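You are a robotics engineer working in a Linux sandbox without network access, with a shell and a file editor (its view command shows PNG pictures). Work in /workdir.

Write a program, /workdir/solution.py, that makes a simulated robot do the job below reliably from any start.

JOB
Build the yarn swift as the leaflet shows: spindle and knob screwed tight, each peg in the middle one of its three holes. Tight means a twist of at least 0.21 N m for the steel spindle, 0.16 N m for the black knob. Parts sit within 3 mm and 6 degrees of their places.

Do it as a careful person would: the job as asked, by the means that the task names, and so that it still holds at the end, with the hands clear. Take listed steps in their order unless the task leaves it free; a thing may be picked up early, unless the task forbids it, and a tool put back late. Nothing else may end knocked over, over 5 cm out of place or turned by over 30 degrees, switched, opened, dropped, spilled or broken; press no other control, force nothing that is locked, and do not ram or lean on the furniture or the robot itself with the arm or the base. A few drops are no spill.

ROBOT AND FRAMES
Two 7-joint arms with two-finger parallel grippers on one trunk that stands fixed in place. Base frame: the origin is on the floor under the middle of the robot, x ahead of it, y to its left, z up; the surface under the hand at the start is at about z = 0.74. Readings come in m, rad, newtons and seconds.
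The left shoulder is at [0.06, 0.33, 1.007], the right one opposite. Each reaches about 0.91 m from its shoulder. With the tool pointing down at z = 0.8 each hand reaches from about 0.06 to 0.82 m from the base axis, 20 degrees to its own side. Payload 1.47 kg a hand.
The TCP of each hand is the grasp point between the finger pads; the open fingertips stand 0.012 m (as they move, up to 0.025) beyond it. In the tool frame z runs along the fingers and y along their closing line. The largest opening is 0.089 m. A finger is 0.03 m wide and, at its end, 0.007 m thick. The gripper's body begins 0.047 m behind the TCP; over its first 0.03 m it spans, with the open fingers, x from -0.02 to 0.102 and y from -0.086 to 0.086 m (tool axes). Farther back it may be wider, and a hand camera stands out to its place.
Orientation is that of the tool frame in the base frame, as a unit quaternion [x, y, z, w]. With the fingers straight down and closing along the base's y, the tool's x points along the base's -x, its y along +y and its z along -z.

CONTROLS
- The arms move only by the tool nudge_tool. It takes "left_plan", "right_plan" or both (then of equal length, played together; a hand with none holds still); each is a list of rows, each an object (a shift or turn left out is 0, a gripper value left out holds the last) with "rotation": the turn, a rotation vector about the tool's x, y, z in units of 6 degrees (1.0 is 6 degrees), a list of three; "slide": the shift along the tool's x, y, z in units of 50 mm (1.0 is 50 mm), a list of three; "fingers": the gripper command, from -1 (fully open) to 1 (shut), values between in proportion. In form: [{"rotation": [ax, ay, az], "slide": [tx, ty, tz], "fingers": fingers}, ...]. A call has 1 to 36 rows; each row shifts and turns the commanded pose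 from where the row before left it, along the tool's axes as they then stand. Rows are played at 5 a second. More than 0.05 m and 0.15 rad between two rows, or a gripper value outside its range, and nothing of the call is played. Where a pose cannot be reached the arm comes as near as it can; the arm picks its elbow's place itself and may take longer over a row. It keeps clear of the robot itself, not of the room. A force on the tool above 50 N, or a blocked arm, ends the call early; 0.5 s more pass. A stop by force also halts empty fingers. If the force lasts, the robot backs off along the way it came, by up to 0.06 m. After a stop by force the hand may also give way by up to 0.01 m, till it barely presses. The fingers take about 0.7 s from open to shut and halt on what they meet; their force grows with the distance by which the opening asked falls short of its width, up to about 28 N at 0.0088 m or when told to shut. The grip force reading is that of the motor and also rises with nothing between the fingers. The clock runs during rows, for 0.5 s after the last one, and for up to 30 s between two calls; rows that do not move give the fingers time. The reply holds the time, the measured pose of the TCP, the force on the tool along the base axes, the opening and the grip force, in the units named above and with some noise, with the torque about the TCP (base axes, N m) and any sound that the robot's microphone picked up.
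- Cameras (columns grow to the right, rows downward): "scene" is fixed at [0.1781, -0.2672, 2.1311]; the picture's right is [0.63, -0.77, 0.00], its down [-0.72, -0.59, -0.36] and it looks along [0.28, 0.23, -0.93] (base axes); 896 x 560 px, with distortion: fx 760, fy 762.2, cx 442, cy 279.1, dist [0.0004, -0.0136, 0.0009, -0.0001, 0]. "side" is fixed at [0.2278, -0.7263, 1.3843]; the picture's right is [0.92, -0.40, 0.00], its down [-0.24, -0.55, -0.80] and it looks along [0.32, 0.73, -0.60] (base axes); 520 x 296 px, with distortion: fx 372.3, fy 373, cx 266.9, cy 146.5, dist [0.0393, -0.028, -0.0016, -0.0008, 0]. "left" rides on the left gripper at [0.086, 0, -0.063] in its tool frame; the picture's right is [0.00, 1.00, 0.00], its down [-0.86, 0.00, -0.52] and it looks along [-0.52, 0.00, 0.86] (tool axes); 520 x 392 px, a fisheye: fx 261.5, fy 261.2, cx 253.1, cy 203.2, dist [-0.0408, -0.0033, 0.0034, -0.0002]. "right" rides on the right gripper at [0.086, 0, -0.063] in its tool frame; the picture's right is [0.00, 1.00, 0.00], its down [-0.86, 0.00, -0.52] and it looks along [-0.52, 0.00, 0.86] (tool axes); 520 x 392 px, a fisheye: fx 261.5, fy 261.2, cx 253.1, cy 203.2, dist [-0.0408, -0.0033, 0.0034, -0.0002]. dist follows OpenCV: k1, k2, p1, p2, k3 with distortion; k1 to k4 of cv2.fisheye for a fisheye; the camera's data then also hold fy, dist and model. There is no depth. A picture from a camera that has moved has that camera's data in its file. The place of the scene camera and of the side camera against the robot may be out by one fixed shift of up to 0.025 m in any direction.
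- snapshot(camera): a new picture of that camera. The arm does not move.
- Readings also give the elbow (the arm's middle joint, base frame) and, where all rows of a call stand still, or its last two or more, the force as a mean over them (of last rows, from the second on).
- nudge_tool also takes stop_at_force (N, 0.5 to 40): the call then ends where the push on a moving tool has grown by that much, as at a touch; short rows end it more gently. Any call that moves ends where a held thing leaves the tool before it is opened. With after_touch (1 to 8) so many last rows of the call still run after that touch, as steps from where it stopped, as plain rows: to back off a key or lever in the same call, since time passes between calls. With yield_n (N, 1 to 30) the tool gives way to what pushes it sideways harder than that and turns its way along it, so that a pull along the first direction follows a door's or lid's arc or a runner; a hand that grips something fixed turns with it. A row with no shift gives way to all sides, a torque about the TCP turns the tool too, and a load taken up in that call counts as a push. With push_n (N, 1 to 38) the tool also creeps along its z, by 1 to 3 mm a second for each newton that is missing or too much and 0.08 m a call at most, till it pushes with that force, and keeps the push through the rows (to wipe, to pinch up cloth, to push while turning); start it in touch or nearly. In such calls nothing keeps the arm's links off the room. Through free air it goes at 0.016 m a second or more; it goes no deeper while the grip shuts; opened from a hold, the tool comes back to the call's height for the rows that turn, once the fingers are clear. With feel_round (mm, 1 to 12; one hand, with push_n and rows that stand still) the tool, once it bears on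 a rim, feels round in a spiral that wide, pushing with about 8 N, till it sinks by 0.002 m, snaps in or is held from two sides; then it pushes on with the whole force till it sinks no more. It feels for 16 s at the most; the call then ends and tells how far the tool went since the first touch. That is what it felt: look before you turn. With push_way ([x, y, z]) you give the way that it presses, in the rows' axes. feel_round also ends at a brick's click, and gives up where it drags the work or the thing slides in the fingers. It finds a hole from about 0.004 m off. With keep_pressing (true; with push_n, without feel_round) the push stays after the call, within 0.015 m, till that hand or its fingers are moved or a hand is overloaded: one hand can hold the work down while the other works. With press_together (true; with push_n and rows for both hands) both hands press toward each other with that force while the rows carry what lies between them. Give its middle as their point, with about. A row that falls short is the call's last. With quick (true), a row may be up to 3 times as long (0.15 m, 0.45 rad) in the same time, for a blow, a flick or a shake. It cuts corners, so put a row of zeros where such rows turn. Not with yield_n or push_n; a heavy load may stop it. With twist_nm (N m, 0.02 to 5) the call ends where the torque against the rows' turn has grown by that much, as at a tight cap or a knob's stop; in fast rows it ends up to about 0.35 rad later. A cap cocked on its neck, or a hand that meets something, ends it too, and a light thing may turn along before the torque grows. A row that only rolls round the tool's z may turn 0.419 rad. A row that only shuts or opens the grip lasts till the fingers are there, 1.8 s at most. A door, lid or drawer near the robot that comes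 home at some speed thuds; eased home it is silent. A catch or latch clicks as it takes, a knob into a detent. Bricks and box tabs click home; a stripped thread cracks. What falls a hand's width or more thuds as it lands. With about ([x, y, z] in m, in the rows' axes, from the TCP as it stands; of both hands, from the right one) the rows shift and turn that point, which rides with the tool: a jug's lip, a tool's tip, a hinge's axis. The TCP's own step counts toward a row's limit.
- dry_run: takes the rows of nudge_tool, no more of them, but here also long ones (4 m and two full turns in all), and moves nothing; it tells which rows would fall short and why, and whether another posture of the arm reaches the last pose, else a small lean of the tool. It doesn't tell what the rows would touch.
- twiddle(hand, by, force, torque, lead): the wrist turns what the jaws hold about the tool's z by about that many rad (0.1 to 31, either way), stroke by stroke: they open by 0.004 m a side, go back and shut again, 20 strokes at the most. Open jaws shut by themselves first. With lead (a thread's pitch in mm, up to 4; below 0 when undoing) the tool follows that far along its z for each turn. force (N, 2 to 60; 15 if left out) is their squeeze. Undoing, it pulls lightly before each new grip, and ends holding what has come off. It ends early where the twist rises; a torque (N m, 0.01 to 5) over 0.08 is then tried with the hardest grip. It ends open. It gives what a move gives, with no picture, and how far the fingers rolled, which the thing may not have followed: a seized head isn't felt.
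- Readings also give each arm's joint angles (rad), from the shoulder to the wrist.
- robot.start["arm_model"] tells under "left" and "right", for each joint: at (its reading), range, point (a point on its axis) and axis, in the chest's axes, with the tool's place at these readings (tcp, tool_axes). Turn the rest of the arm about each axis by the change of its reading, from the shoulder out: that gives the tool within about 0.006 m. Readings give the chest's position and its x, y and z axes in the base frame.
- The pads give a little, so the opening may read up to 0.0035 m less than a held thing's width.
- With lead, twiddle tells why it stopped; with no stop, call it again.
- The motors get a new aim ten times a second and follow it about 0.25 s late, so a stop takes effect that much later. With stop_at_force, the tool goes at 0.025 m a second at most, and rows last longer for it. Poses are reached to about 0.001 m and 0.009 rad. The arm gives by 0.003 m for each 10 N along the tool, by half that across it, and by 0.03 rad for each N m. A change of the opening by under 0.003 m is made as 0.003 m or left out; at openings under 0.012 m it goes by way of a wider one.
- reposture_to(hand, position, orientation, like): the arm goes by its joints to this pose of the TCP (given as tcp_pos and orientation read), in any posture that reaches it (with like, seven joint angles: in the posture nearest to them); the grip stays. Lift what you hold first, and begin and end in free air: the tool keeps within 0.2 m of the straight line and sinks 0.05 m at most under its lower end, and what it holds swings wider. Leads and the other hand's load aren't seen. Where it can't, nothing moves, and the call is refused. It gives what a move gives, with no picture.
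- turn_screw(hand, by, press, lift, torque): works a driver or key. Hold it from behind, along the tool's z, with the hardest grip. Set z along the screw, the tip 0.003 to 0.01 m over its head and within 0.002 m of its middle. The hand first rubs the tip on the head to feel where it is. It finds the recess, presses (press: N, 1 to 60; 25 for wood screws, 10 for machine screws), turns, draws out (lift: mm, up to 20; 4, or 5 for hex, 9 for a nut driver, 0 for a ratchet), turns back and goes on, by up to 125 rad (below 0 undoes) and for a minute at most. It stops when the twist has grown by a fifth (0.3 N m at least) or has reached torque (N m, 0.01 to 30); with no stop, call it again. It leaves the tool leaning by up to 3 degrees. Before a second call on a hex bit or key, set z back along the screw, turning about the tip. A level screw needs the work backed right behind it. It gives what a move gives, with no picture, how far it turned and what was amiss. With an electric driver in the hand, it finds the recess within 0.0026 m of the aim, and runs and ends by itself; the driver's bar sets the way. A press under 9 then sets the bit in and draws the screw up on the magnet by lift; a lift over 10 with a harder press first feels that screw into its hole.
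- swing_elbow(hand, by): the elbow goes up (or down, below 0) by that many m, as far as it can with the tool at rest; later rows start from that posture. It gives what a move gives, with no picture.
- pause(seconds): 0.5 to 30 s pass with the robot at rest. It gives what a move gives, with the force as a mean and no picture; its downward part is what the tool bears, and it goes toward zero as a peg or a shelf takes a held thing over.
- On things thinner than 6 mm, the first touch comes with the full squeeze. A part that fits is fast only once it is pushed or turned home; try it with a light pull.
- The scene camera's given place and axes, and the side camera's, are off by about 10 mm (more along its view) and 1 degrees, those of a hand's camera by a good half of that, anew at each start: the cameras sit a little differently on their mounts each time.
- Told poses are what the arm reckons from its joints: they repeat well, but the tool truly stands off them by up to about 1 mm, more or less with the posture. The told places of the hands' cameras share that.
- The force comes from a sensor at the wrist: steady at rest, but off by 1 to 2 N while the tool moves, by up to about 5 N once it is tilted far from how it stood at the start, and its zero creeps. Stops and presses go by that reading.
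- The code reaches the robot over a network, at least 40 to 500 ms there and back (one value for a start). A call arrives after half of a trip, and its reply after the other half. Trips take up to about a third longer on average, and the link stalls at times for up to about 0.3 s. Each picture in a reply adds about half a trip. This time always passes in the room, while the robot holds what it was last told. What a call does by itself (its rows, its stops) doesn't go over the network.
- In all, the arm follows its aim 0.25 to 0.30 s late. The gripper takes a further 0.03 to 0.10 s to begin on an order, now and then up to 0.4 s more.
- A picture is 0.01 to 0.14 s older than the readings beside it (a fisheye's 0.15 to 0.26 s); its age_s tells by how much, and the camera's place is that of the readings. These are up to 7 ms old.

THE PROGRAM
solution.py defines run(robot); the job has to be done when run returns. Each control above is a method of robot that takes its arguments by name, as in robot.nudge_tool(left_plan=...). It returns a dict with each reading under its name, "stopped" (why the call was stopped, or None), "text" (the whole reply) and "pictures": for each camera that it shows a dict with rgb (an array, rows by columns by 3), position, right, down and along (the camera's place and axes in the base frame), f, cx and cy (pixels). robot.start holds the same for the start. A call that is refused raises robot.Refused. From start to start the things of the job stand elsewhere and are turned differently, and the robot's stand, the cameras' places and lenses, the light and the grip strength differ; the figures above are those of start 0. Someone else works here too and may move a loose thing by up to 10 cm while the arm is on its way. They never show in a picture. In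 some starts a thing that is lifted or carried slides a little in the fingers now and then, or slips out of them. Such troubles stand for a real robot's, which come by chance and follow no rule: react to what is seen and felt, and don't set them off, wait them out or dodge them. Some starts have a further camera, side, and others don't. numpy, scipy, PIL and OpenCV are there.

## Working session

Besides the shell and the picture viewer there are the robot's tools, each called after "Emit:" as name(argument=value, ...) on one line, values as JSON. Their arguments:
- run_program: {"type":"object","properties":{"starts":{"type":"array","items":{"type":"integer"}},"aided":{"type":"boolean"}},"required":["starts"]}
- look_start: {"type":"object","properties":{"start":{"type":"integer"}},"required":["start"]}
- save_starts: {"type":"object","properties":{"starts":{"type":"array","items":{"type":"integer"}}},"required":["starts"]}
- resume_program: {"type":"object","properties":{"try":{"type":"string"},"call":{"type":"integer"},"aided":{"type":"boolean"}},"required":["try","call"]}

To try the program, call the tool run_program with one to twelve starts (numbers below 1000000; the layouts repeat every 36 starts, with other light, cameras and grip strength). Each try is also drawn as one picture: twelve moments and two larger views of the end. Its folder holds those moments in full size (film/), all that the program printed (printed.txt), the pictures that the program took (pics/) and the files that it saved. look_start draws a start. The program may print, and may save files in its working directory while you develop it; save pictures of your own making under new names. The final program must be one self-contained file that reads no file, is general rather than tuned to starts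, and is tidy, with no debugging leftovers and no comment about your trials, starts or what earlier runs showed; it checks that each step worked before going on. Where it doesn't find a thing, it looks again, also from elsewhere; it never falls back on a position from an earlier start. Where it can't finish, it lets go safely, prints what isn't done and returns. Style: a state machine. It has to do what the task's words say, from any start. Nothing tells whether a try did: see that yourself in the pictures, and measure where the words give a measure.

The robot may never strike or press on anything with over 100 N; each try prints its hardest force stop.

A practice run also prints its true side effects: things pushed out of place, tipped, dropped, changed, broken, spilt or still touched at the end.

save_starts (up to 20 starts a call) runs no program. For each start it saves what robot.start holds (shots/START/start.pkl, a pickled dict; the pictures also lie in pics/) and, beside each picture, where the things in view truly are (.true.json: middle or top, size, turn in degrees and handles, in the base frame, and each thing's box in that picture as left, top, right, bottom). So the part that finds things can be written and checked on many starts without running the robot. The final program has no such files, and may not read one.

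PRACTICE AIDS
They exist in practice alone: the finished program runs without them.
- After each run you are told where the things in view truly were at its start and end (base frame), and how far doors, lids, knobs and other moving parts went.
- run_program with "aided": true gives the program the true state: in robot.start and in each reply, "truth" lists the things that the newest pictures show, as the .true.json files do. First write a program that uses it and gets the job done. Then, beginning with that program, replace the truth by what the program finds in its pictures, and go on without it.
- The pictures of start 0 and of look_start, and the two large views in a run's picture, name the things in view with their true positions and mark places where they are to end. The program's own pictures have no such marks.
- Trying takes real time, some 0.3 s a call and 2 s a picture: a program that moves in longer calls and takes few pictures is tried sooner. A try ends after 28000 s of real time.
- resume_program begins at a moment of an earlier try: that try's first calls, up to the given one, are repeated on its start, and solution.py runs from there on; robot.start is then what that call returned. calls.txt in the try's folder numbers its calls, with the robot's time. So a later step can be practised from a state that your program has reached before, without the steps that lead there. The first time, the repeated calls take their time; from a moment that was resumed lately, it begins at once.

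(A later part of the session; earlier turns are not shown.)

```bash
cd /workdir && cat src/c_*.py src/d_*.py
```

```text
# ---------------------------------------------------------------------------------------------
# The arms
# ---------------------------------------------------------------------------------------------

ROW_SHIFT, ROW_TURN, ROW_ROLL = 0.05, 0.14, 0.41
STILL = {"slide": [0.0, 0.0, 0.0]}


class Mishap(Exception):
    """A step did not go as planned."""


def attitude_of(tool):
    """The tool's heading, and the rotation vector that swings it away from pointing straight down."""
    swing = unit(np.cross(-UP, tool[:3, 2])) * np.arccos(np.clip(-tool[2, 2], -1, 1))
    return bearing(-(turn(*-swing) @ tool)[:3, 0]), swing


class Arm:
    """One arm's kinematics. Its twist is the last joint's share of the tool's heading."""

    def __init__(self, start, hand):
        model = start["arm_model"][hand]
        chest = pose(np.array(start["chest axes"]).T, start["chest position"])
        self.side = SIDE[hand]
        self.zero, self.limits = np.array(model["at"]), np.array(model["range"])
        self.pivots = apply(chest, model["point"])
        self.axes = unit(np.array(model["axis"]) @ chest[:3, :3].T)
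        self.home = chest @ pose(np.array(model["tool_axes"]).T, model["tcp"])

    def azimuth(self, place):
        return bearing(place - self.pivots[0])

    def twist(self, tool):
        return wrap(attitude_of(tool)[0] - self.azimuth(tool[:3, 3]) - np.pi)

    def upright(self, place, twist=0.0):
        """The pose at this place that points straight down."""
        return moved(pointing_down(self.azimuth(place) + np.pi + twist), place)

    def strain(self, tool):
        """A cost for how awkward the pose is."""
        tilt = np.pi - lean(tool)
        if tilt > 95 * DEG or self.side * tool[1, 3] < -0.22 or (twist := abs(self.twist(tool))) > 155 * DEG:
            return np.inf
        wrist = norm((apply(tool, [0, 0, -0.25]) - self.pivots[0])[:2])
        return (twist / (100 * DEG)) ** 4 + (tilt / (45 * DEG)) ** 2 + 2 * wrist + 40 * max(wrist - 0.66, 0)

    def forward(self, angles):
        """The tool's pose, and each joint's pivot and axis."""
        chain, pivots, axes = np.eye(4), [], []
        for pivot, axis, angle in zip(self.pivots, self.axes, angles - self.zero):
            pivots.append(apply(chain, pivot))
            axes.append(chain[:3, :3] @ axis)
            step = turn(*axis * angle)
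            step[:3, 3] = pivot - step[:3, :3] @ pivot
            chain = chain @ step
        return chain @ self.home, np.array(pivots), np.array(axes)

    def solve(self, goal):
        """Joint angles with the elbow up that reach the pose with room to spare, or None."""
        angles = np.array([-self.side * self.azimuth(goal[:3, 3]), 0.3, 0, 1.6, 0, 1.2, self.side * self.twist(goal)])
        low, high = self.limits[:, 0] + [0.1, 0.1, 0.1, 0.4, 0.1, 0.1, 0.2], self.limits[:, 1] - 0.2
        for _ in range(30):
            tool, pivots, axes = self.forward(angles)
            error = np.r_[(goal - tool)[:3, 3], 0.3 * cv2.Rodrigues(goal[:3, :3] @ tool[:3, :3].T)[0].ravel()]
            if norm(error) < 1 * MM:
                return angles
            slopes = np.vstack([np.cross(axes, tool[:3, 3] - pivots).T, 0.3 * axes.T])
            step = slopes.T @ np.linalg.solve(slopes @ slopes.T + 4e-4 * np.eye(6), error)
            angles = np.clip(angles + step * min(1, 0.4 / np.abs(step).max()), low, high)
        return None

    def reaches(self, *poses):
        return all(np.isfinite(self.strain(tool)) and self.solve(tool) is not None for tool in poses)


def straight(start, goal, step):
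    """Poses on the straight way to the goal, a row apart."""
    way, rotation = (goal - start)[:3, 3], rotation_between(start, goal)
    count = int(max(norm(way) / step, norm(rotation) / ROW_TURN)) + 1
    return [moved(start @ turn(*rotation * k / count), way * k / count) for k in range(1, count + 1)]


def arc(start, centre, angle, step=ROW_TURN):
    """Poses that turn about the upright line through centre, a row apart."""
    count = int(abs(angle) / step) + 1
    return [turned_about(start, centre, angle * k / count) for k in range(1, count + 1)]


def fingers_row(opening):
    return {"fingers": float(np.clip(1 - 2 * opening / WIDEST, -1, 1))}


class Rig:
    """The robot's controls in terms of poses, and its latest readings."""

    def __init__(self, robot):
        self.robot, self.readings = robot, robot.start
        self.arms = {hand: Arm(robot.start, hand) for hand in HANDS}
        self.mounts = {hand: told_mount(robot.start["pictures"][hand], self.pose(hand)) for hand in HANDS}

    def pose(self, hand):
        return pose(Rotation.from_quat(self.readings[f"{hand}_orientation"]).as_matrix(), self.readings[f"{hand}_tcp_pos"])

    def opening(self, hand):
        return self.readings[f"{hand}_gripper_width"]

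    def force(self, hand):
        return np.array(self.readings[f"{hand}_contact_force"])

    def torque(self, hand, centre):
        """The torque on the tool about the upright line through centre."""
        return self.readings[f"{hand}_moment"][2] + np.cross(self.pose(hand)[:3, 3] - centre, self.force(hand))[2]

    def twist(self, hand):
        return SIDE[hand] * self.readings[f"{hand}_joint angles"][6]

    def gripper(self, hand):
        return Body("gripper", gripper(self.opening(hand)), self.pose(hand))

    def call(self, control, **arguments):
        """Runs a control. True if it stopped at the force or torque that was asked for."""
        try:
            self.readings = getattr(self.robot, control)(**arguments)
        except self.robot.Refused as refusal:
            raise Mishap(f"{control} was refused: {refusal}") from refusal
        stopped = self.readings["stopped"]
        if stopped and "asked" not in stopped:
            raise Mishap(stopped)
        return bool(stopped)

    def play(self, hand, rows, **options):
        return any(self.call("nudge_tool", **{f"{hand}_plan": rows[first:first + 36]}, **options)
                   for first in range(0, len(rows), 36))

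    def rows(self, hand, path):
        return [{"slide": ((inverse(a) @ b)[:3, 3] / ROW_SHIFT).tolist(),
                 "rotation": (rotation_between(a, b) / (6 * DEG)).tolist()}
                for a, b in zip([self.pose(hand)] + path, path)]

    def move(self, hand, goal, step=0.03, rest=0, **options):
        """Goes straight to the goal and rests there for so many rows."""
        return self.play(hand, self.rows(hand, straight(self.pose(hand), goal, step)) + [STILL] * rest, **options)

    def is_at(self, hand, goal, distance, angle):
        now = self.pose(hand)
        return norm((goal - now)[:3, 3]) < distance and norm(rotation_between(now, goal)) < angle

    def move_exactly(self, hand, goal):
        for _ in range(3):
            self.move(hand, goal, 0.02, rest=2)
            if self.is_at(hand, goal, 0.45 * MM, 0.4 * DEG):
                break

    def reposture(self, hand, goal):
        angles = self.arms[hand].solve(goal)
        if angles is None:
            raise Mishap(f"the {hand} arm cannot reach its goal")
        self.call("reposture_to", hand=hand, position=goal[:3, 3].tolist(), like=angles.tolist(),
                  orientation=Rotation.from_matrix(goal[:3, :3]).as_quat().tolist())

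    def set_fingers(self, hand, opening):
        self.play(hand, [fingers_row(opening)])

    def roll_rows(self, angle):
        count = int(abs(angle) / ROW_ROLL) + 1
        return [{"rotation": [0.0, 0.0, float(angle / count / (6 * DEG))]}] * count

    def look(self, hand):
        """A view from a hand that has come to rest."""
        picture = self.robot.snapshot(camera=hand)["pictures"][hand]
        return View(picture, hand, self.mounts[hand], [self.gripper(each) for each in HANDS])


# ---------------------------------------------------------------------------------------------
# Ways to hold the parts
# ---------------------------------------------------------------------------------------------

ARMS, FEET = ("beech arm", "walnut arm"), ("beech foot", "walnut foot")
BARS = ARMS + FEET


@dataclass(eq=False)
class Grip:
    """The tool's pose in a part's frame. mounts: whether the part can be fitted while held so."""
    tool: np.ndarray
    width: float
    cost: float
    mounts: bool


def pinch(width, point, tilt=0, aside=0, depth=0, frame=np.eye(4), cost=0.0, mounts=False):
    """A grip (mm, degrees) with a point of the part depth behind the fingertips and aside from their middle."""
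    tool = frame @ moved(pointing_down(0, tilt * DEG), np.array(point) * MM)
    return Grip(tool @ shift(-aside * MM, 0, depth * MM - fingertip(width * MM)), width * MM, cost, mounts)


def bar_grips(shape, places, tilts, rolls=(0,)):
    """Grips across a bar's +x half. places: distances from its middle, below zero with the camera outside, and costs."""
    grips = []
    for (place, cost), tilt, roll in itertools.product(places, tilts, rolls):
        width, height = np.ptp(shape.corners, axis=0)[[2, 1] if roll % 180 else [1, 2]] / MM
        low = 2.5 + 15 * abs(np.sin(tilt * DEG)) - height / 2
        frame = shift(*shape.middle) @ turn(z=np.pi * (place < 0)) @ turn(x=roll * DEG)
        grips.append(pinch(width, (place, 0, low), tilt, frame=frame, cost=cost + abs(tilt) / 40, mounts=roll == 0))
    return grips


def drum_grips(width, height, mounts):
    """Grips across a round part from all slants, firm ones and ones that keep clear of the table."""
    return [pinch(width, (0, 0, height), tilt, aside, depth, mounts=mounts,
                  cost=0.5 + abs(np.sin(tilt * DEG)) + abs(aside) / 15 + (6 - depth) / 4)
            for tilt in range(-180, 180, 12) for aside in (-9, 0, 9) for depth in (0.5, 2.5, 6)]


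GRIPS = {kind: bar_grips(SHAPES[kind], ((42, 0), (-42, 0.8), (70, 2.5), (-70, 3.3)), (0, 15, -15, 30), (0, 90, -90, 180))
         for kind in BARS}
GRIPS.update({
    "spacer": [pinch(27, (0, 0, 12), mounts=True)] + drum_grips(27, 16, True),
    "ring": [pinch(26.5, (0, 0, 1.5), mounts=True)] + drum_grips(26.5, 4.5, True),
    "knob": [pinch(30, (0, 0, 6), mounts=True)] + drum_grips(30, 13, False),
    "spindle": [pinch(8, (0, 0, 75), mounts=True), pinch(8, (0, 0, 84), cost=1.5, mounts=True),
                *(pinch(29.5, (0, 0, 29), side * tilt, 0, 6, cost=abs(tilt - 90) / 40)
                  for side in (-1, 1) for tilt in (70, 90, 110)),
                *(pinch(16, (0, 0, radius), 0, aside, frame=shift(z=29 * MM) @ turn(x=np.pi / 2), cost=radius / 4 + abs(aside) / 12)
                  for radius in (7, 9) for aside in (-8, 0, 8)),
                *(pinch(8, (0, 0, place), side * 98, 0, 3.0, cost=1 + abs(place - 35) / 30)
                  for side in (-1, 1) for place in (1, 58, 68, 80, 95))],
    "peg": [pinch(14, (0, 0, 35), mounts=True), pinch(14, (0, 0, 44), cost=2.0, mounts=True),
            *(pinch(14, (0, 0, place), side * 90, 0, 4, cost=place / 30) for side in (-1, 1) for place in (20, 50))],
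})
FOOT_HOLDS = bar_grips(SHAPES["beech foot"], ((84, 0),), (-25, -33, -41, -50)) + \
    bar_grips(SHAPES["beech foot"], ((-84, 0.3),), (20, 33))
ARM_HOLDS = bar_grips(SHAPES["beech arm"], ((147, 0),), (0, -15, -30)) + \
    bar_grips(SHAPES["beech arm"], ((-147, 0.3),), (0, 15, 30))
COLLAR_HOLDS = [pinch(29.5, (0, 0, 28), -40, -8, 1.5), pinch(29.5, (0, 0, 28), -33, -8, 1.5, cost=0.5)]


@lru_cache(maxsize=None)
def symmetries(kind, step=15):
    """The turns, in a part's frame, that leave it looking the same."""
    if kind in BARS:
        return [np.eye(4), turn(z=np.pi)]
    middle = SHAPES[kind].middle
    flips = [np.eye(4), shift(*middle) @ turn(y=np.pi) @ shift(*-middle)][:2 if kind in ("spacer", "ring") else 1]
    return [flip @ turn(z=angle * DEG) for flip in flips for angle in range(0, 360, step)]


# ---------------------------------------------------------------------------------------------
# Planning
# ---------------------------------------------------------------------------------------------

HOVER = 55 * MM
STANDOFF = 65 * MM


class Relief:
    """A height map of what stands on the table. The hands come to everything from straight above."""

    ORIGIN, SIZE = np.array([-0.1, -0.8]), np.array([650, 800])
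    CROWDING = ((0, 8.0), (1, 4.0), (2, 2.0), (3, 1.0), (5, 0.3), (7, 0.0))

    def __init__(self, points):
        heights = np.full(self.SIZE, TABLE, np.float32)
        np.maximum.at(heights, self.cells(points), points[:, 2])
        self.maps = {0: cv2.morphologyEx(heights, cv2.MORPH_CLOSE, np.ones((5, 5)))}

    def cells(self, points):
        cells = np.clip(np.rint((points[..., :2] - self.ORIGIN) / CELL).astype(int), 0, self.SIZE - 1)
        return cells[..., 0], cells[..., 1]

    def widened(self, margin):
        if margin not in self.maps:
            self.maps[margin] = cv2.dilate(self.maps[0], cv2.getStructuringElement(cv2.MORPH_ELLIPSE, (2 * margin + 1,) * 2))
        return self.maps[margin]

    def rise(self, points, margin=12):
        """How far the points must rise to be over everything within margin cells of them."""
        return (self.widened(margin)[self.cells(points)] - points[:, 2]).max()

    def crowding(self, tool, opening):
        """A cost for how close the gripper comes to things beside it; infinity if it touches."""
        skin = gripper(opening).skin
        points = apply(tool, skin)
        points[:, 2] -= 4 * MM * ramp(fingertip(opening) - skin[:, 2], 0.01, 0.04)
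        cells, crowding = self.cells(points), np.inf
        for margin, cost in self.CROWDING:
            if (self.widened(margin)[cells] > points[:, 2] - 0.5 * MM).any():
                break
            crowding = cost
        return crowding

    def distances(self):
        """How far each cell is from the nearest thing."""
        return cv2.distanceTransform((self.maps[0] < TABLE + 2 * MM).astype(np.uint8), cv2.DIST_L2, 5) * CELL


@dataclass
class Stance:
    """A hand at a part that is turned by variant, and how wide the hand opens there."""
    cost: float
    hand: str
    grip: Grip
    variant: np.ndarray
    opening: float

    def tool(self, part_pose):
        return part_pose @ self.variant @ self.grip.tool


@dataclass
class Transfer:
    """How a part is taken and set down. With a meeting it changes hands there, in the receiver's stance."""
    cost: float
    take: Stance
    give: Stance
    meeting: np.ndarray = None
    receiver: Stance = None


def cheapest(options):
    return min((option for option in options if option), key=lambda option: option.cost, default=None)


@lru_cache(maxsize=None)
def shared_grips(kind, first, second):
    """The turns of the second grip at which a hand can take the part over from one with the first."""
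    def gap(relative, openings, backs):
        points = apply(relative, gripper(openings[1]).skin)
        return min(gripper(openings[0]).distance(points + back).min() for back in backs)

    variants, ways = [], (0, 0.5 * STANDOFF, STANDOFF)
    for variant in symmetries(kind, 45):
        relative = inverse(first.tool) @ variant @ second.tool
        if (gap(relative, (first.width, second.width + 0.024), [-way * relative[:3, 2] for way in ways]) > 5 * MM
                and gap(relative, (first.width + 0.016, second.width), [way * UP for way in ways]) > 5 * MM):
            variants.append(variant)
    return variants


class Planner:
    """Chooses stances among the things on the table. The targets are about to be gripped."""

    def __init__(self, arms, obstacles, targets=()):
        self.arms = arms
        self.bare = Relief(obstacles)
        self.full = Relief(np.vstack([obstacles] + [body.skin() for body in targets])) if targets else self.bare

    def stance(self, hand, grip, part_pose, variants, taking=True, rise=HOVER, sequel=lambda tool: []):
        """The best stance with this grip, or None. sequel: the poses that the hand goes on to."""
        arm, relief, best = self.arms[hand], self.full if taking else self.bare, None
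        tools = [part_pose @ variant @ grip.tool for variant in variants]
        strains = [max(map(arm.strain, [tool, *sequel(tool)])) for tool in tools]
        for k in np.argsort(strains):
            limit, later = best.cost if best else np.inf, sequel(tools[k])
            if strains[k] >= limit:
                break
            shut = max(self.bare.crowding(tool, grip.width) for tool in [tools[k], *later])
            if strains[k] + shut >= limit:
                continue
            crowding, opening = min((relief.crowding(tools[k], grip.width + play) + abs(play - 0.022) * 10, grip.width + play)
                                    for play in (0.030, 0.022, 0.016, 0.012, 0.008))
            cost = strains[k] + max(shut, crowding)
            if cost < limit and arm.reaches(tools[k], moved(tools[k], rise * UP), *later[-1:]):
                best = Stance(cost, hand, grip, variants[k], opening)
        return best

    def hold(self, hands, grips, part_pose, variants, **options):
        """The best stance of any of the hands with any of the grips, or None."""
        stances = [self.stance(hand, grip, part_pose, variants, **options) for hand in hands for grip in grips]
        return min(filter(None, stances), key=lambda stance: stance.cost + stance.grip.cost, default=None)

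    def carry(self, body, grips, goal, variants, hands=HANDS, **options):
        """The best way to take the part to the goal in one hand, or None."""
        best = None
        for grip, hand in itertools.product(sorted(grips, key=lambda grip: grip.cost), hands):
            if best and grip.cost + 2.0 >= best.cost:
                break
            take = self.stance(hand, grip, body.pose, symmetries(body.kind))
            if give := take and self.stance(hand, grip, goal, variants, False, **options):
                best = cheapest([best, Transfer(grip.cost + take.cost + give.cost, take, give)])
        return best

    def hand_over(self, body, grips, goal, variants, hands=HANDS, **options):
        """The best way to take the part in one hand and bring it to the goal in the other, or None."""
        takes = [self.stance(OTHER[hand], grip, body.pose, symmetries(body.kind)) for hand in hands for grip in GRIPS[body.kind]]
        gives = [self.stance(hand, grip, goal, variants, False, **options) for hand in hands for grip in grips]
        pairs = [Transfer(take.cost + take.grip.cost + give.cost + give.grip.cost, take, give)
                 for take, give in itertools.product(filter(None, takes), filter(None, gives)) if take.hand != give.hand]
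        for pair in sorted(pairs, key=lambda pair: pair.cost):
            for variant, meeting in self.meetings(body, pair):
                pair.meeting, pair.receiver = meeting, Stance(0.0, pair.give.hand, pair.give.grip, variant, pair.give.grip.width + 0.024)
                return pair
        return None

    def meetings(self, body, pair):
        """Poses in the air at which both hands can hold the part, with the turn of the receiver's grip."""
        giver, receiver, options = self.arms[pair.take.hand], self.arms[pair.give.hand], []
        first = pair.take.grip.tool
        for variant in shared_grips(body.kind, pair.take.grip, pair.give.grip):
            second = variant @ pair.give.grip.tool
            across, down = unit((first - second)[:3, 2]), (first + second)[:3, 2]
            downs = [unit(down)] if norm(down) > 0.3 else [unit(np.cross(across, side * first[:3, 1])) for side in (-1, 1)]
            for down, heading, x, y in itertools.product(downs, (60, 90, 120), (0.42, 0.52), (-0.1, 0.0, 0.1)):
                upright = pose(np.array([across, np.cross(across, down), -down]))
                meeting = shift(x, y, TABLE + 0.15) @ turn(z=-giver.side * heading * DEG) @ upright @ shift(*-body.shape.middle)
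                options.append((giver.strain(meeting @ first) + receiver.strain(meeting @ second) + abs(y), variant, meeting))
        for cost, variant, meeting in sorted(options, key=lambda option: option[0]):
            tools = [meeting @ first, meeting @ variant @ pair.give.grip.tool]
            if np.isfinite(cost):
                points = np.vstack([body.at(meeting).skin()] + [apply(tool, gripper(0.06).skin) for tool in tools])
                lift = (max(self.bare.rise(points), TABLE + 0.04 - points[:, 2].min()) + 0.025) * UP
                if all(arm.reaches(moved(tool, lift), moved(tool, lift) @ shift(z=-STANDOFF))
                       for arm, tool in zip((giver, receiver), tools)):
                    yield variant, moved(meeting, lift)

    def free_spots(self, body, attitude, area, site, keep_out, for_both):
        """Poses in which the part can lie on a clear spot away from the site, the best first."""
        distances, spots = self.bare.distances(), []
        places = np.mgrid[area[0, 0]:area[1, 0]:0.015, area[0, 1]:area[1, 1]:0.015, TABLE:TABLE + 0.5].reshape(3, -1).T
        near, far = np.sort([norm((places - arm.pivots[0])[:, :2]) for arm in self.arms.values()], 0)
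        costs = norm(places - body.middle) + 4 * np.maximum((far if for_both else near) - 0.62, 0) + 4 * np.maximum(0.3 - near, 0)
        for angle in np.arange(0, 360, 15) * DEG:
            lying = turn(z=angle) @ resting(body.kind, attitude)
            skin = apply(lying, body.shape.skin)[:, :2]
            points = places[:, None, :2] + np.unique(np.rint(skin / 0.012), axis=0) * 0.012
            room = np.minimum(distances[self.bare.cells(points)], norm(points - site[:2]) - keep_out + 0.03).min(1)
            inside = ((points > area[0]) & (points < area[1])).all((1, 2))
            merit = np.where(inside & (room > 0.025), costs + 8 * np.maximum(0.05 - room, 0), np.inf)
            spots.append((merit.min(), moved(lying, places[merit.argmin()])))
        spots.sort(key=lambda spot: spot[0])
        turns = symmetries(body.kind, 90) if len(body.shape.drums) and abs(attitude[2, 2]) < 0.99 else [np.eye(4)]
        return [spot @ each for merit, spot in spots if np.isfinite(merit) and merit < spots[0][0] + 0.12 for each in turns]

    def viewpoint(self, place, hands, avoid):
        """A hand and a pose for it that looks at the place from a heading unlike those to avoid."""
        options = []
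        for hand, heading, tilt in itertools.product(hands, np.arange(0, 360, 20) * DEG, np.array([-15, 0, 15]) * DEG):
            tool = pointing_down(heading, tilt)
            tool = moved(tool, place + [0, 0, 0.01] - apply(tool, [-0.03, 0, 0.13]))
            tool = moved(tool, max(self.bare.rise(apply(tool, gripper(WIDEST).skin)) + 0.03, 0) * UP)
            alike = sum(abs(wrap(heading - other)) < 70 * DEG for other in avoid)
            options.append((self.arms[hand].strain(tool) + 3 * alike + 10 * tool[2, 3], hand, tool))
        for _, hand, tool in sorted(options, key=lambda option: option[0]):
            if self.arms[hand].reaches(tool):
                return hand, tool
        raise Mishap("no hand can look at that place")

    def route(self, hand, start, goal, points, floor):
        """Poses a row apart that take the points, which ride on the tool, over everything on the way."""
        arm = self.arms[hand]
        ends = [np.r_[tool[:3, 3], arm.twist(tool), attitude_of(tool)[1]] for tool in (start, goal)]
        change = ends[1] - ends[0]
        turning = abs(change[3] + arm.azimuth(goal[:3, 3]) - arm.azimuth(start[:3, 3]))
        count = int(max(norm(change[:3]) / 0.035, np.hypot(turning, norm(change[4:])) / 0.125)) + 1
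        tools = [moved(turn(*v[4:]) @ pose(arm.upright(v[:3], v[3])[:3, :3]), v[:3]) for v in np.linspace(*ends, count + 1)]
        heights = []
        for tool in tools:
            placed = apply(tool, points)
            heights.append(tool[2, 3] + max(self.bare.rise(placed) + 0.015, floor - placed[:, 2].min(), 0))
        heights = np.minimum(np.maximum.accumulate(heights), np.maximum.accumulate(heights[::-1])[::-1])
        heights = cv2.dilate(heights, np.ones(3)).ravel()
        corners = [start] + [moved(tool, (height - tool[2, 3]) * UP) for tool, height in zip(tools, heights)] + [goal]
        return [step for a, b in zip(corners, corners[1:]) if not np.allclose(a, b, atol=0.3 * MM)
                for step in straight(a, b, 0.045)]
```

```bash
cd /workdir && cat src/e_*.py src/f_*.py
```

```text
# ---------------------------------------------------------------------------------------------
# The job and the table
# ---------------------------------------------------------------------------------------------

@dataclass(frozen=True)
class Step:
    """One part of the leaflet.

    home: the height of its underside when it is fitted; entry: that height where it first meets what
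    takes it; drive: how much of the way is screwed or pressed; on: the part that takes it; along: the
    bar from which its angle is taken.
    """
    name: str
    kind: str
    home: float
    entry: float
    on: str = None
    along: str = "beech foot"
    angle: float = 0.0
    radius: float = 0.0
    drive: float = 0.0


STEPS = [
    Step("beech foot", "beech foot", 0.0, 0.0),
    Step("walnut foot", "walnut foot", 0.0, 26 * MM, "beech foot", angle=90 * DEG),
    Step("spindle", "spindle", 5 * MM, 26 * MM, "walnut foot", drive=7 * MM),
    Step("spacer", "spacer", 42 * MM, 113 * MM, "spindle"),
    Step("lower ring", "ring", 68 * MM, 113 * MM, "spindle"),
    Step("beech arm", "beech arm", 76 * MM, 113 * MM, "spindle", angle=45 * DEG),
    Step("walnut arm", "walnut arm", 76 * MM, 104 * MM, "spindle", "beech arm", 90 * DEG),
    Step("upper ring", "ring", 94 * MM, 113 * MM, "spindle"),
    Step("knob", "knob", 103 * MM, 113 * MM, "spindle", drive=8 * MM),
    *(Step(f"peg {k + 1}", "peg", 79 * MM, 94 * MM, BARS[k % 2], BARS[k % 2], k // 2 * np.pi, PEG_RADIUS, 15 * MM)
      for k in range(4)),
]
STEP = {step.name: step for step in STEPS}
FEET_ROOM, ARMS_ROOM = 0.125, 0.19


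class Swift:
    """The swift as far as it is built: its centre, each bar's yaw, and how far each part is from home."""

    def __init__(self, centre, yaw):
        self.centre, self.yaws, self.fitted, self.tight = centre, {"beech foot": yaw}, {}, set()

    def seat(self, step):
        yaw = self.yaws.get(step.kind, self.yaws.get(step.along, 0.0) + step.angle)
        return shift(*self.centre) @ turn(z=yaw) @ shift(step.radius, 0, step.home)

    def add(self, step, gap=0.0):
        if step.kind in BARS:
            self.yaws[step.kind] = bearing(self.seat(step)[:3, 0])
        self.fitted[step] = gap

    def bodies(self):
        return {step.name: part(step.kind, moved(self.seat(step), gap * UP)) for step, gap in self.fitted.items()}

    def spin(self, kinds, angle):
        for kind in set(kinds) & set(self.yaws):
            self.yaws[kind] += angle

    def likeliest_spin(self, kinds, views, covers):
        """The turn of these bars at which the views show most of their wood, leaving out what covers hide."""
        angles, bodies = np.arange(-90, 90, 2) * DEG, self.bodies()
        merit = -np.abs(angles)
        for body, view in itertools.product([bodies[kind] for kind in kinds if kind in bodies], views):
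            skin = body.skin()
            top = skin[skin[:, 2] > skin[:, 2].max() - MM][::2]
            points = np.array([apply(turned_about(np.eye(4), self.centre, angle), top) for angle in angles])
            pixels = view.pixels(points)
            wood = sample(view.materials[body.shape.material] * view.open, pixels) * view.shows(pixels)
            for cover in covers:
                wood *= np.isinf(cover.cast(view.eye, unit(points - view.eye).reshape(-1, 3))).reshape(wood.shape)
            merit += wood.sum(1)
        return angles[merit.argmax()]

    def locate(self, views, others, spun=False):
        """Refits the swift to the views. Gives how well its worst bar matches, or None if it does not."""
        before = self.centre, dict(self.yaws)
        if spun:
            self.spin(ARMS, self.likeliest_spin(ARMS, views, []))
            self.spin(FEET, self.likeliest_spin(FEET, views, [body for body in self.bodies().values() if body.kind in ARMS]))
        bodies = self.bodies()
        feet = [bodies[kind] for kind in FEET if kind in bodies]
        base = fit(feet[0], views, others + list(bodies.values()), LYING, riders=feet[1:]).body
        self.centre = base.place
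        self.spin(FEET, wrap(bearing(base.pose[:3, 0]) - self.yaws["beech foot"]))
        matches = []
        for kind in (kind for kind in BARS[::-1] if kind in bodies):
            bodies = self.bodies()
            match = fit(bodies[kind], views, others + list(bodies.values()), (1, 1, 0, 0, 0, 6), reaches=(10, 6, 4, 3, 3))
            if match.shown >= 20:
                self.yaws[kind] = bearing(match.body.pose[:3, 0])
                matches.append(match)
        if matches and all(matches):
            return min(match.share for match in matches)
        self.centre, self.yaws = before
        return None


class Scene:
    """All that is known to be on the table."""

    def __init__(self):
        self.loose, self.socketed, self.fixtures = [], {}, {}
        self.clutter = np.zeros((0, 3))
        self.area = np.array([[0.30, -0.33], [0.75, 0.40]])
        self.swift = None

    def around_swift(self):
        return self.loose + list(self.fixtures.values())

    def bodies(self, but=()):
        """Everything but the given loose parts and the fitted parts of the given names."""
        built = self.swift.bodies() if self.swift else {}
        return [body for body in self.around_swift() if body not in but] + [built[name] for name in built if name not in but]

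    def set_block(self, block):
        self.fixtures["block"] = block
        for peg, socket in self.socketed.items():
            peg.pose = block.pose @ shift(*socket)

    def remove(self, body):
        self.loose.remove(body)
        self.socketed.pop(body, None)

    def distance(self, body, place):
        """How near the part comes to the upright line through a place."""
        return norm((body.skin() - place)[:, :2]).min()

    def part_for(self, step):
        """The loose part to use for a step: one that lies out of its socket, else the nearest."""
        return min((body for body in self.loose if body.kind == step.kind),
                   key=lambda body: (body in self.socketed, self.distance(body, self.swift.centre)))

    def in_the_way(self, swift, step):
        """The loose parts that must be moved before this step."""
        if STEPS.index(step) > STEPS.index(STEP["beech arm"]):
            return []
        room = ARMS_ROOM if step.kind == "beech arm" else FEET_ROOM
        seat = part("beech foot", swift.seat(STEPS[0]))
        return [body for body in self.loose if body.kind not in (step.kind, "peg") and
                (overlap(seat, body) > -0.03 if body.kind == "walnut foot" else self.distance(body, swift.centre) < room)]

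    def choose_site(self):
        """The swift at a place that both hands reach well and that takes the least clearing."""
        foot = next(body for body in self.loose if body.kind == "beech foot")
        grid = np.mgrid[0.42:0.621:0.01, -0.16:0.161:0.01, TABLE:TABLE + 0.5].reshape(3, -1).T
        places = np.vstack([grid, foot.place])

        def distances(points):
            return cKDTree(points[:, :2]).query(places[:, :2])[0]

        costs = norm((places[:, :2] - [0.52, -0.02]) / [0.10, 0.13]) ** 2 + np.r_[np.ones(len(grid)), 0]
        costs[-1] += 100 * ((places[-1] < grid.min(0)) | (places[-1] > grid.max(0)))[:2].any()
        for body in self.fixtures.values():
            costs += 100 * np.maximum((0.15 if body.kind == "block" else 0.24) - distances(body.skin()), 0)
        rings = []
        for body in self.loose:
            away = distances(body.skin())
            if body.kind == "peg":
                costs += 100 * np.maximum(0.20 - away, 0) + 10 * np.maximum(0.23 - away, 0)
            elif body.kind == "ring":
                rings.append(away)
            elif not body.kind.endswith("foot"):
                room = ARMS_ROOM if body.kind in ("walnut arm", "knob") else FEET_ROOM
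                costs += (away < room + 0.004) * (1.5 if body.kind in BARS else 1.0)
            elif body is not foot:
                costs[:-1] += 1.2 * (away[:-1] < 0.07)
        costs += (np.sort(rings, 0) < np.array([[FEET_ROOM], [ARMS_ROOM]]) + 0.004).sum(0)
        if costs.argmin() == len(grid):
            return Swift(foot.place.copy(), bearing(foot.pose[:3, 0]))
        sites = [Swift(places[costs.argmin()], yaw * DEG) for yaw in (70, 160, 55, 145, 85, 175, 40, 130, 100, 10, 25, 115)]
        return min(sites, key=lambda swift: len(self.in_the_way(swift, STEPS[0])))


# ---------------------------------------------------------------------------------------------
# Skills
# ---------------------------------------------------------------------------------------------

# Camera places, headings and tilts for the left hand; the right hand's are their mirror images.
SURVEY = (((0.68, 0.30, 1.11), 180, -22), ((0.55, 0.14, 1.07), -90, -15),
          ((0.55, 0.06, 1.07), 90, -15), ((0.50, 0.22, 1.05), 25, -10))
PARK = np.array([0.38, 0.44, 1.03])
TOUCH = 3.0
PECKS = np.array([(0, 0), (1, 0), (-1, 0), (0, 1), (0, -1), (2, 0), (-2, 0), (1, 1), (-1, -1), (1, -1), (-1, 1)]) * 1.2 * MM
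PALM = 47 * MM
STROKE_END = 150 * DEG
SNUG, TIGHT = 0.13, 0.25
ROTOR = ("beech arm", "walnut arm", "peg 1", "peg 2", "peg 3", "peg 4")


@dataclass
class Load:
    """A part in a hand. The body's pose is in the tool frame."""
    body: Body
    grip: Grip


class Hands:
    """Moves, looks, grips and releases, and keeps the scene up to date."""

    def __init__(self, robot):
        self.rig, self.scene = Rig(robot), Scene()
        self.loads, self.parked = {}, set()

    def carried(self):
        return {hand: load.body.at(self.rig.pose(hand) @ load.body.pose) for hand, load in self.loads.items()}

    def planner(self, hand=None, targets=(), extra=()):
        """A planner for one hand, which minds the other, or for either. targets: loose parts or step names."""
        bodies = self.scene.bodies(but=targets) + list(extra)
        if hand and OTHER[hand] not in self.parked:
            bodies += [self.rig.gripper(OTHER[hand])] + [body for owner, body in self.carried().items() if owner != hand]
        built = self.scene.swift.bodies() if self.scene.swift else {}
        return Planner(self.rig.arms, np.vstack([self.scene.clutter] + [body.skin() for body in bodies]),
                       [built.get(target, target) for target in targets if target in built or isinstance(target, Body)])

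    def outline_points(self, hand, opening=0.0):
        points = gripper(max(self.rig.opening(hand), opening)).skin
        return np.vstack([points, self.loads[hand].body.skin()]) if hand in self.loads else points

    def travel(self, hand, goal, opening=None, rest=0):
        """Goes over everything to the goal, and sets the fingers on the way."""
        rig, start = self.rig, self.rig.pose(hand)
        floor = TABLE + (0.04 if hand in self.loads else 0.12) * (norm((goal - start)[:2, 3]) > 0.06)
        rows = rig.rows(hand, self.planner(hand).route(hand, start, goal, self.outline_points(hand, opening or 0.0), floor))
        if opening is not None:
            rows.insert(len(rows) // 2, {**STILL, **fingers_row(opening)})
        self.parked.discard(hand)
        rig.play(hand, rows + [STILL] * rest)
        if not rig.is_at(hand, goal, 6 * MM, 3 * DEG):
            note("travel fell short", hand, (goal - rig.pose(hand))[:3, 3] * 1000, rig.readings[f"{hand}_joint angles"])  #DEV
            rig.move(hand, moved(rig.pose(hand), max(PARK[2] - rig.pose(hand)[2, 3], 0) * UP))
            rig.reposture(hand, moved(goal, max(PARK[2] - goal[2, 3], 0) * UP))
            rig.move(hand, goal, rest=3)
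            if not rig.is_at(hand, goal, 6 * MM, 3 * DEG):
                raise Mishap(f"the {hand} hand did not get to its goal")

    def parking(self, hand):
        return self.rig.arms[hand].upright(PARK * [1, SIDE[hand], 1])

    def park(self, hand):
        if hand not in self.parked:
            self.travel(hand, self.parking(hand))
            self.parked.add(hand)

    def survey(self):
        """Views of the whole table from both hands, which start and end parked."""
        rig, views = self.rig, []
        for hand in (hand for hand in HANDS if hand not in self.loads):
            rig.set_fingers(hand, WIDEST)
            self.parked.discard(hand)
            for place, heading, tilt in SURVEY:
                tool = pointing_down(SIDE[hand] * heading * DEG, tilt * DEG)
                rig.reposture(hand, moved(tool, np.array(place) * [1, SIDE[hand], 1] - apply(tool, rig.mounts[hand][:3, 3])))
                rig.call("pause", seconds=0.5)
                views.append(rig.look(hand))
            rig.reposture(hand, self.parking(hand))
            self.parked.add(hand)
        return views

    def look_at(self, place, count):
        """Views of a place from different sides, taken with the free hands."""
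        views, headings = [], []
        for _ in range(count):
            hand, tool = self.planner().viewpoint(place, [hand for hand in HANDS if hand not in self.loads], headings)
            self.park(OTHER[hand])
            self.travel(hand, tool, WIDEST, rest=3)
            views.append(self.rig.look(hand))
            headings.append(attitude_of(tool)[0])
        return views

    def sight_part(self, body, views):
        """Refits a loose part, or the block that it stands in, and gives the part's pose."""
        scene = self.scene
        seen = scene.fixtures["block"] if body in scene.socketed else body
        match = fit(seen, views, scene.bodies(), LYING, reaches=(5, 4, 3, 3) if seen.kind == "spindle" else (8, 5, 3, 3))
        note("sight", seen.kind, (match.body.place - seen.place) * 1000, match.share, match.count)  #DEV
        if not match:
            raise Mishap(f"the {seen.kind} is not where it was")
        seen.pose = match.body.pose
        scene.set_block(scene.fixtures["block"])
        return body.pose

    def sight_swift(self, views, spun=False):
        swift = self.scene.swift
        before = swift.centre  #DEV
        share = swift.locate(views, self.scene.around_swift() + list(self.carried().values()), spun)
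        note("swift", (swift.centre - before) * 1000, share, np.degrees(list(swift.yaws.values())))  #DEV
        if share is None:
            raise Mishap("the swift is not where it was")

    def sight_load(self, hand, view):
        """Refits the part in the hand, which may have slid or tipped between the fingers."""
        load, tool = self.loads[hand], view.tool
        held, others = load.body.at(tool @ load.body.pose), self.scene.bodies()
        axes = pointing_down(attitude_of(tool)[0])[:3, :3]
        match = fit(held, [view], others, (0.8, 0.2, 0.1, 0.2, 0.4, 0.2), axes, (5, 4, 3, 3))
        if not match or norm(match.body.middle - held.middle) > 1.6 * MM:
            guesses = [held.at(moved(tool @ turn(y=tip * DEG), -drop * MM * UP) @ load.body.pose)
                       for drop in (0, 4, 8, 13, 18) for tip in ((0, -6, 6, -14, 14) if held.shape.radius > 0.03 else (0,))]
            slid = max((fit(guess, [view], others, (0.3, 0.2, 4, 0.2, 3, 0.2), axes, (6, 4, 3, 3)) for guess in guesses),
                       key=lambda slid: slid.share * slid.count ** 0.25 - 0.5 * norm(rotation_between(held.pose, slid.body.pose)))
            note("slid?", match.share, match.count, (match.body.middle - held.middle) @ axes * 1000, slid.share, slid.count)  #DEV
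            match = slid if slid.share > match.share - 0.03 else match
        truth_note(self.rig, match.body)  #DEV
        note("load", (match.body.middle - held.middle) @ axes * 1000, np.degrees(rotation_between(held.pose, match.body.pose)), match.share, match.count)  #DEV
        if match:
            load.body = load.body.at(inverse(tool) @ match.body.pose)
        elif match.shown > 20:
            raise Mishap(f"the {held.kind} is askew in the fingers")

    def shut(self, hand, width):
        self.rig.set_fingers(hand, 0.0)
        note("grip", self.rig.opening(hand) * 1000, self.rig.readings[f"{hand}_grip_force"], self.rig.force(hand))  #DEV
        if not -4.5 * MM < self.rig.opening(hand) - width < 2.5 * MM:
            raise Mishap("the fingers did not close on the part")

    def grip(self, stance, part_pose, sight):
        """Looks from above, goes down and shuts. sight(view) gives the part's pose; so does this."""
        rig, hand, tool = self.rig, stance.hand, stance.tool(part_pose)
        hover = max(HOVER, self.planner(hand).bare.rise(apply(tool, gripper(stance.opening).skin)) + 0.016)
        self.travel(hand, moved(tool, hover * UP), stance.opening, rest=3)
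        part_pose = sight(rig.look(hand))
        tool = stance.tool(part_pose)
        above = moved(tool, hover * UP)
        if rig.play(hand, rig.rows(hand, [above] + straight(above, tool, 5 * MM)) + [STILL] * 2, stop_at_force=4):
            raise Mishap("the hand touched something on its way down")
        if not rig.is_at(hand, tool, 0.8 * MM, 1 * DEG):
            rig.move(hand, tool, rest=2)
        self.shut(hand, stance.grip.width)
        return part_pose

    def release(self, hand, opening, way=0.06 * UP):
        """Opens and draws back."""
        rig = self.rig
        self.loads.pop(hand, None)
        rig.play(hand, [fingers_row(opening)] + rig.rows(hand, straight(rig.pose(hand), moved(rig.pose(hand), way), 0.015)) + [STILL] * 3)

    def take_up(self, stance, body, part_pose):
        """Notes a part as held; the fingers have centred it."""
        x, _, z = (inverse(self.rig.pose(stance.hand)) @ stance.tool(part_pose))[:3, 3]
        self.loads[stance.hand] = Load(body.at(shift(x, 0, z) @ inverse(stance.grip.tool)), stance.grip)

    def pick(self, body, stance):
        hand = stance.hand
        self.park(OTHER[hand])
        self.take_up(stance, body, self.grip(stance, body.pose, lambda view: self.sight_part(body, [view])))
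        self.scene.remove(body)
        self.rig.move(hand, moved(self.rig.pose(hand), 0.03 * UP), 0.008)

    def hand_over(self, transfer):
        rig, giver, receiver = self.rig, transfer.take.hand, transfer.receiver
        self.travel(giver, transfer.meeting @ inverse(self.loads[giver].body.pose))
        self.travel(receiver.hand, receiver.tool(transfer.meeting) @ shift(z=-STANDOFF), receiver.opening, rest=3)
        held, views = self.carried()[giver], [rig.look(hand) for hand in HANDS]
        match = fit(held, views, self.scene.bodies(), (2, 1, 2, 1, 4, 1), rig.pose(giver)[:3, :3])
        note("handover", (match.body.place - held.place) * 1000, np.degrees(rotation_between(held.pose, match.body.pose)), match.share, match.count)  #DEV
        held = match.body if match else held
        tool = receiver.tool(held.pose)
        standoff = tool @ shift(z=-STANDOFF)
        path = straight(rig.pose(receiver.hand), standoff, 5 * MM) + straight(standoff, tool, 5 * MM)
        if rig.play(receiver.hand, rig.rows(receiver.hand, path) + [STILL] * 2, stop_at_force=4):
            raise Mishap("the hand touched the part that it was to take over")
        rig.move_exactly(receiver.hand, tool)
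        self.shut(receiver.hand, receiver.grip.width)
        self.take_up(receiver, held, held.pose)
        self.release(giver, self.loads[giver].grip.width + 0.016, -STANDOFF * rig.pose(giver)[:3, 2])
        self.park(giver)

    def lower(self, hand, goal, rim=0.0, force=TOUCH):
        """Sinks until the load bears, slowly past a rim so high over the goal. Gives how high it stops."""
        heights = [(self.rig.pose(hand) - goal)[2, 3]]
        while heights[-1] > -(5 + 0.35 * force) * MM:
            near = min(abs(heights[-1] - rim), abs(heights[-1])) < 8 * MM
            heights.append(heights[-1] - (1.5 if near else 5) * MM)
        self.rig.play(hand, self.rig.rows(hand, [moved(goal, height * UP) for height in heights]), stop_at_force=force)
        return (self.rig.pose(hand) - goal)[2, 3]

    def put_down(self, stance, part_pose):
        """Sets the load on the table; gives it as it lies there."""
        hand, goal = stance.hand, part_pose @ stance.variant
        load = self.loads[hand]
        self.travel(hand, moved(goal @ inverse(load.body.pose), 0.045 * UP), rest=3)
        self.sight_load(hand, self.rig.look(hand))
        tool = goal @ inverse(load.body.pose)
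        self.rig.move(hand, moved(tool, 0.04 * UP))
        if self.lower(hand, tool) > 6 * MM:
            raise Mishap(f"the {load.body.kind} met something before the table")
        self.release(hand, stance.opening)
        return load.body.at(part_pose @ stance.variant)

    def aim(self, step, view):
        """The step's seat, by the part that takes it as this view shows it."""
        self.sight_swift([view])
        swift, others = self.scene.swift, self.scene.bodies(but=[step.on]) + list(self.carried().values())
        base = swift.bodies()[step.on]
        match = fit(base, [view], others, (0.8, 0.8, 0, 0, 0, 0.5 if step.on in BARS else 0), reaches=(3, 3, 3))
        truth_note(self.rig, match.body)  #DEV
        note("aim", step.on, (match.body.place - base.place) * 1000, match.share, match.count)  #DEV
        return (match.body.pose @ inverse(base.pose) if match else np.eye(4)) @ swift.seat(step)

    def line_up(self, hand, step, variant):
        """Brings the load just over what takes it; gives the tool's pose for the part at home."""
        rig, load = self.rig, self.loads[hand]
        aside = shift(y=0.04 if step.kind.endswith("arm") else 0.0)
        lookout = self.scene.swift.seat(step) @ variant @ aside @ inverse(load.body.pose)
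        self.travel(hand, moved(lookout, (step.entry - step.home + 0.025) * UP), rest=3)
        view = rig.look(hand)
        self.sight_load(hand, view)
        home = self.aim(step, view) @ variant @ inverse(load.body.pose)
        entry = moved(home, (step.entry - step.home) * UP)
        rig.move(hand, moved(entry, 0.018 * UP))
        rig.move_exactly(hand, moved(entry, 5 * MM * UP))
        return home

    def let_in(self, hand, goal, rim, slack=3.5 * MM, force=TOUCH):
        """Lowers the load to within slack of the goal; where it meets a rim, it tries again a little aside."""
        rig = self.rig
        for aside in PECKS:
            gap = self.lower(hand, moved(goal, goal[:3, :2] @ aside * [1, 1, 0]), rim, force)
            note("gap", gap * 1000, rig.force(hand))  #DEV
            if gap < slack:
                return
            rim = gap
            rig.move(hand, moved(rig.pose(hand), 4 * MM * UP))
        raise Mishap("it does not go home")

    def press(self, hand, home):
        """Lets go of a peg that stands in its hole and presses on it with the palm. Gives how far it stays from home."""
        rig, peg = self.rig, self.loads.pop(hand).body
        rig.set_fingers(hand, 0.024)
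        tool = rig.pose(hand)
        palm = moved(tool, (apply(home @ peg.pose, peg.shape.corners)[:, 2].max() + PALM - tool[2, 3]) * UP)
        note("touch", self.lower(hand, palm, force=TOUCH) * 1000, rig.force(hand))  #DEV
        for force in (12, 22, 35):
            self.lower(hand, palm, force=force)
            note("press", force, (rig.pose(hand) - palm)[:3, 3] * 1000, rig.force(hand), rig.force(OTHER[hand]))  #DEV
            gap = self.lower(hand, palm)
            note("touch", gap * 1000, rig.force(hand))  #DEV
        return gap

    def screw_in(self, hand, step):
        """Runs the load down its thread, stroke by stroke, until it bears."""
        rig, width, start = self.rig, self.loads[hand].grip.width, self.rig.pose(hand)
        needed, turned = step.drive / PITCH * 2 * np.pi + 1.0, 0.0
        for stroke in itertools.count():
            angle = min(rig.arms[hand].twist(rig.pose(hand)) + STROKE_END, needed - turned)
            seated = rig.play(hand, rig.roll_rows(angle), push_n=3, twist_nm=SNUG)
            turned += angle
            note("stroke", turned, (rig.pose(hand) - start)[:3, 3] * 1000, rig.force(hand), rig.readings[f"{hand}_moment"][2], seated)  #DEV
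            if stroke == 1 and not rig.move(hand, moved(rig.pose(hand), 4 * MM * UP), 0.7 * MM, stop_at_force=1.8):
                raise Mishap(f"the {step.name}'s thread has not caught")
            if seated or turned > needed - 0.5:
                return
            tool = rig.pose(hand)
            regrip = moved(tool, start[:3, 3] - turned / needed * step.drive * UP - tool[:3, 3])
            rig.play(hand, [fingers_row(width + 0.012)] + rig.rows(hand, [regrip])
                     + rig.roll_rows(rig.arms[hand].twist(tool) - STROKE_END) + [STILL, fingers_row(0.0)])

    def hold_swift(self, stance, name):
        """Grips a fitted part."""
        def sight(view):
            self.sight_swift([view])
            return self.scene.swift.bodies()[name].pose

        self.grip(stance, self.scene.swift.bodies()[name].pose, sight)

    def turn_about(self, hand, centre, angle, step, **options):
        """Turns the tool about the upright line through centre, at the height of the TCP."""
        tool, count = self.rig.pose(hand), int(abs(angle) / step) + 1
        about = apply(inverse(tool), np.r_[centre[:2], tool[2, 3]])
        rows = [{"rotation": (UP @ tool[:3, :3] * angle / count / (6 * DEG)).tolist()}] * count
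        return self.rig.play(hand, rows, about=about.tolist(), **options)
```

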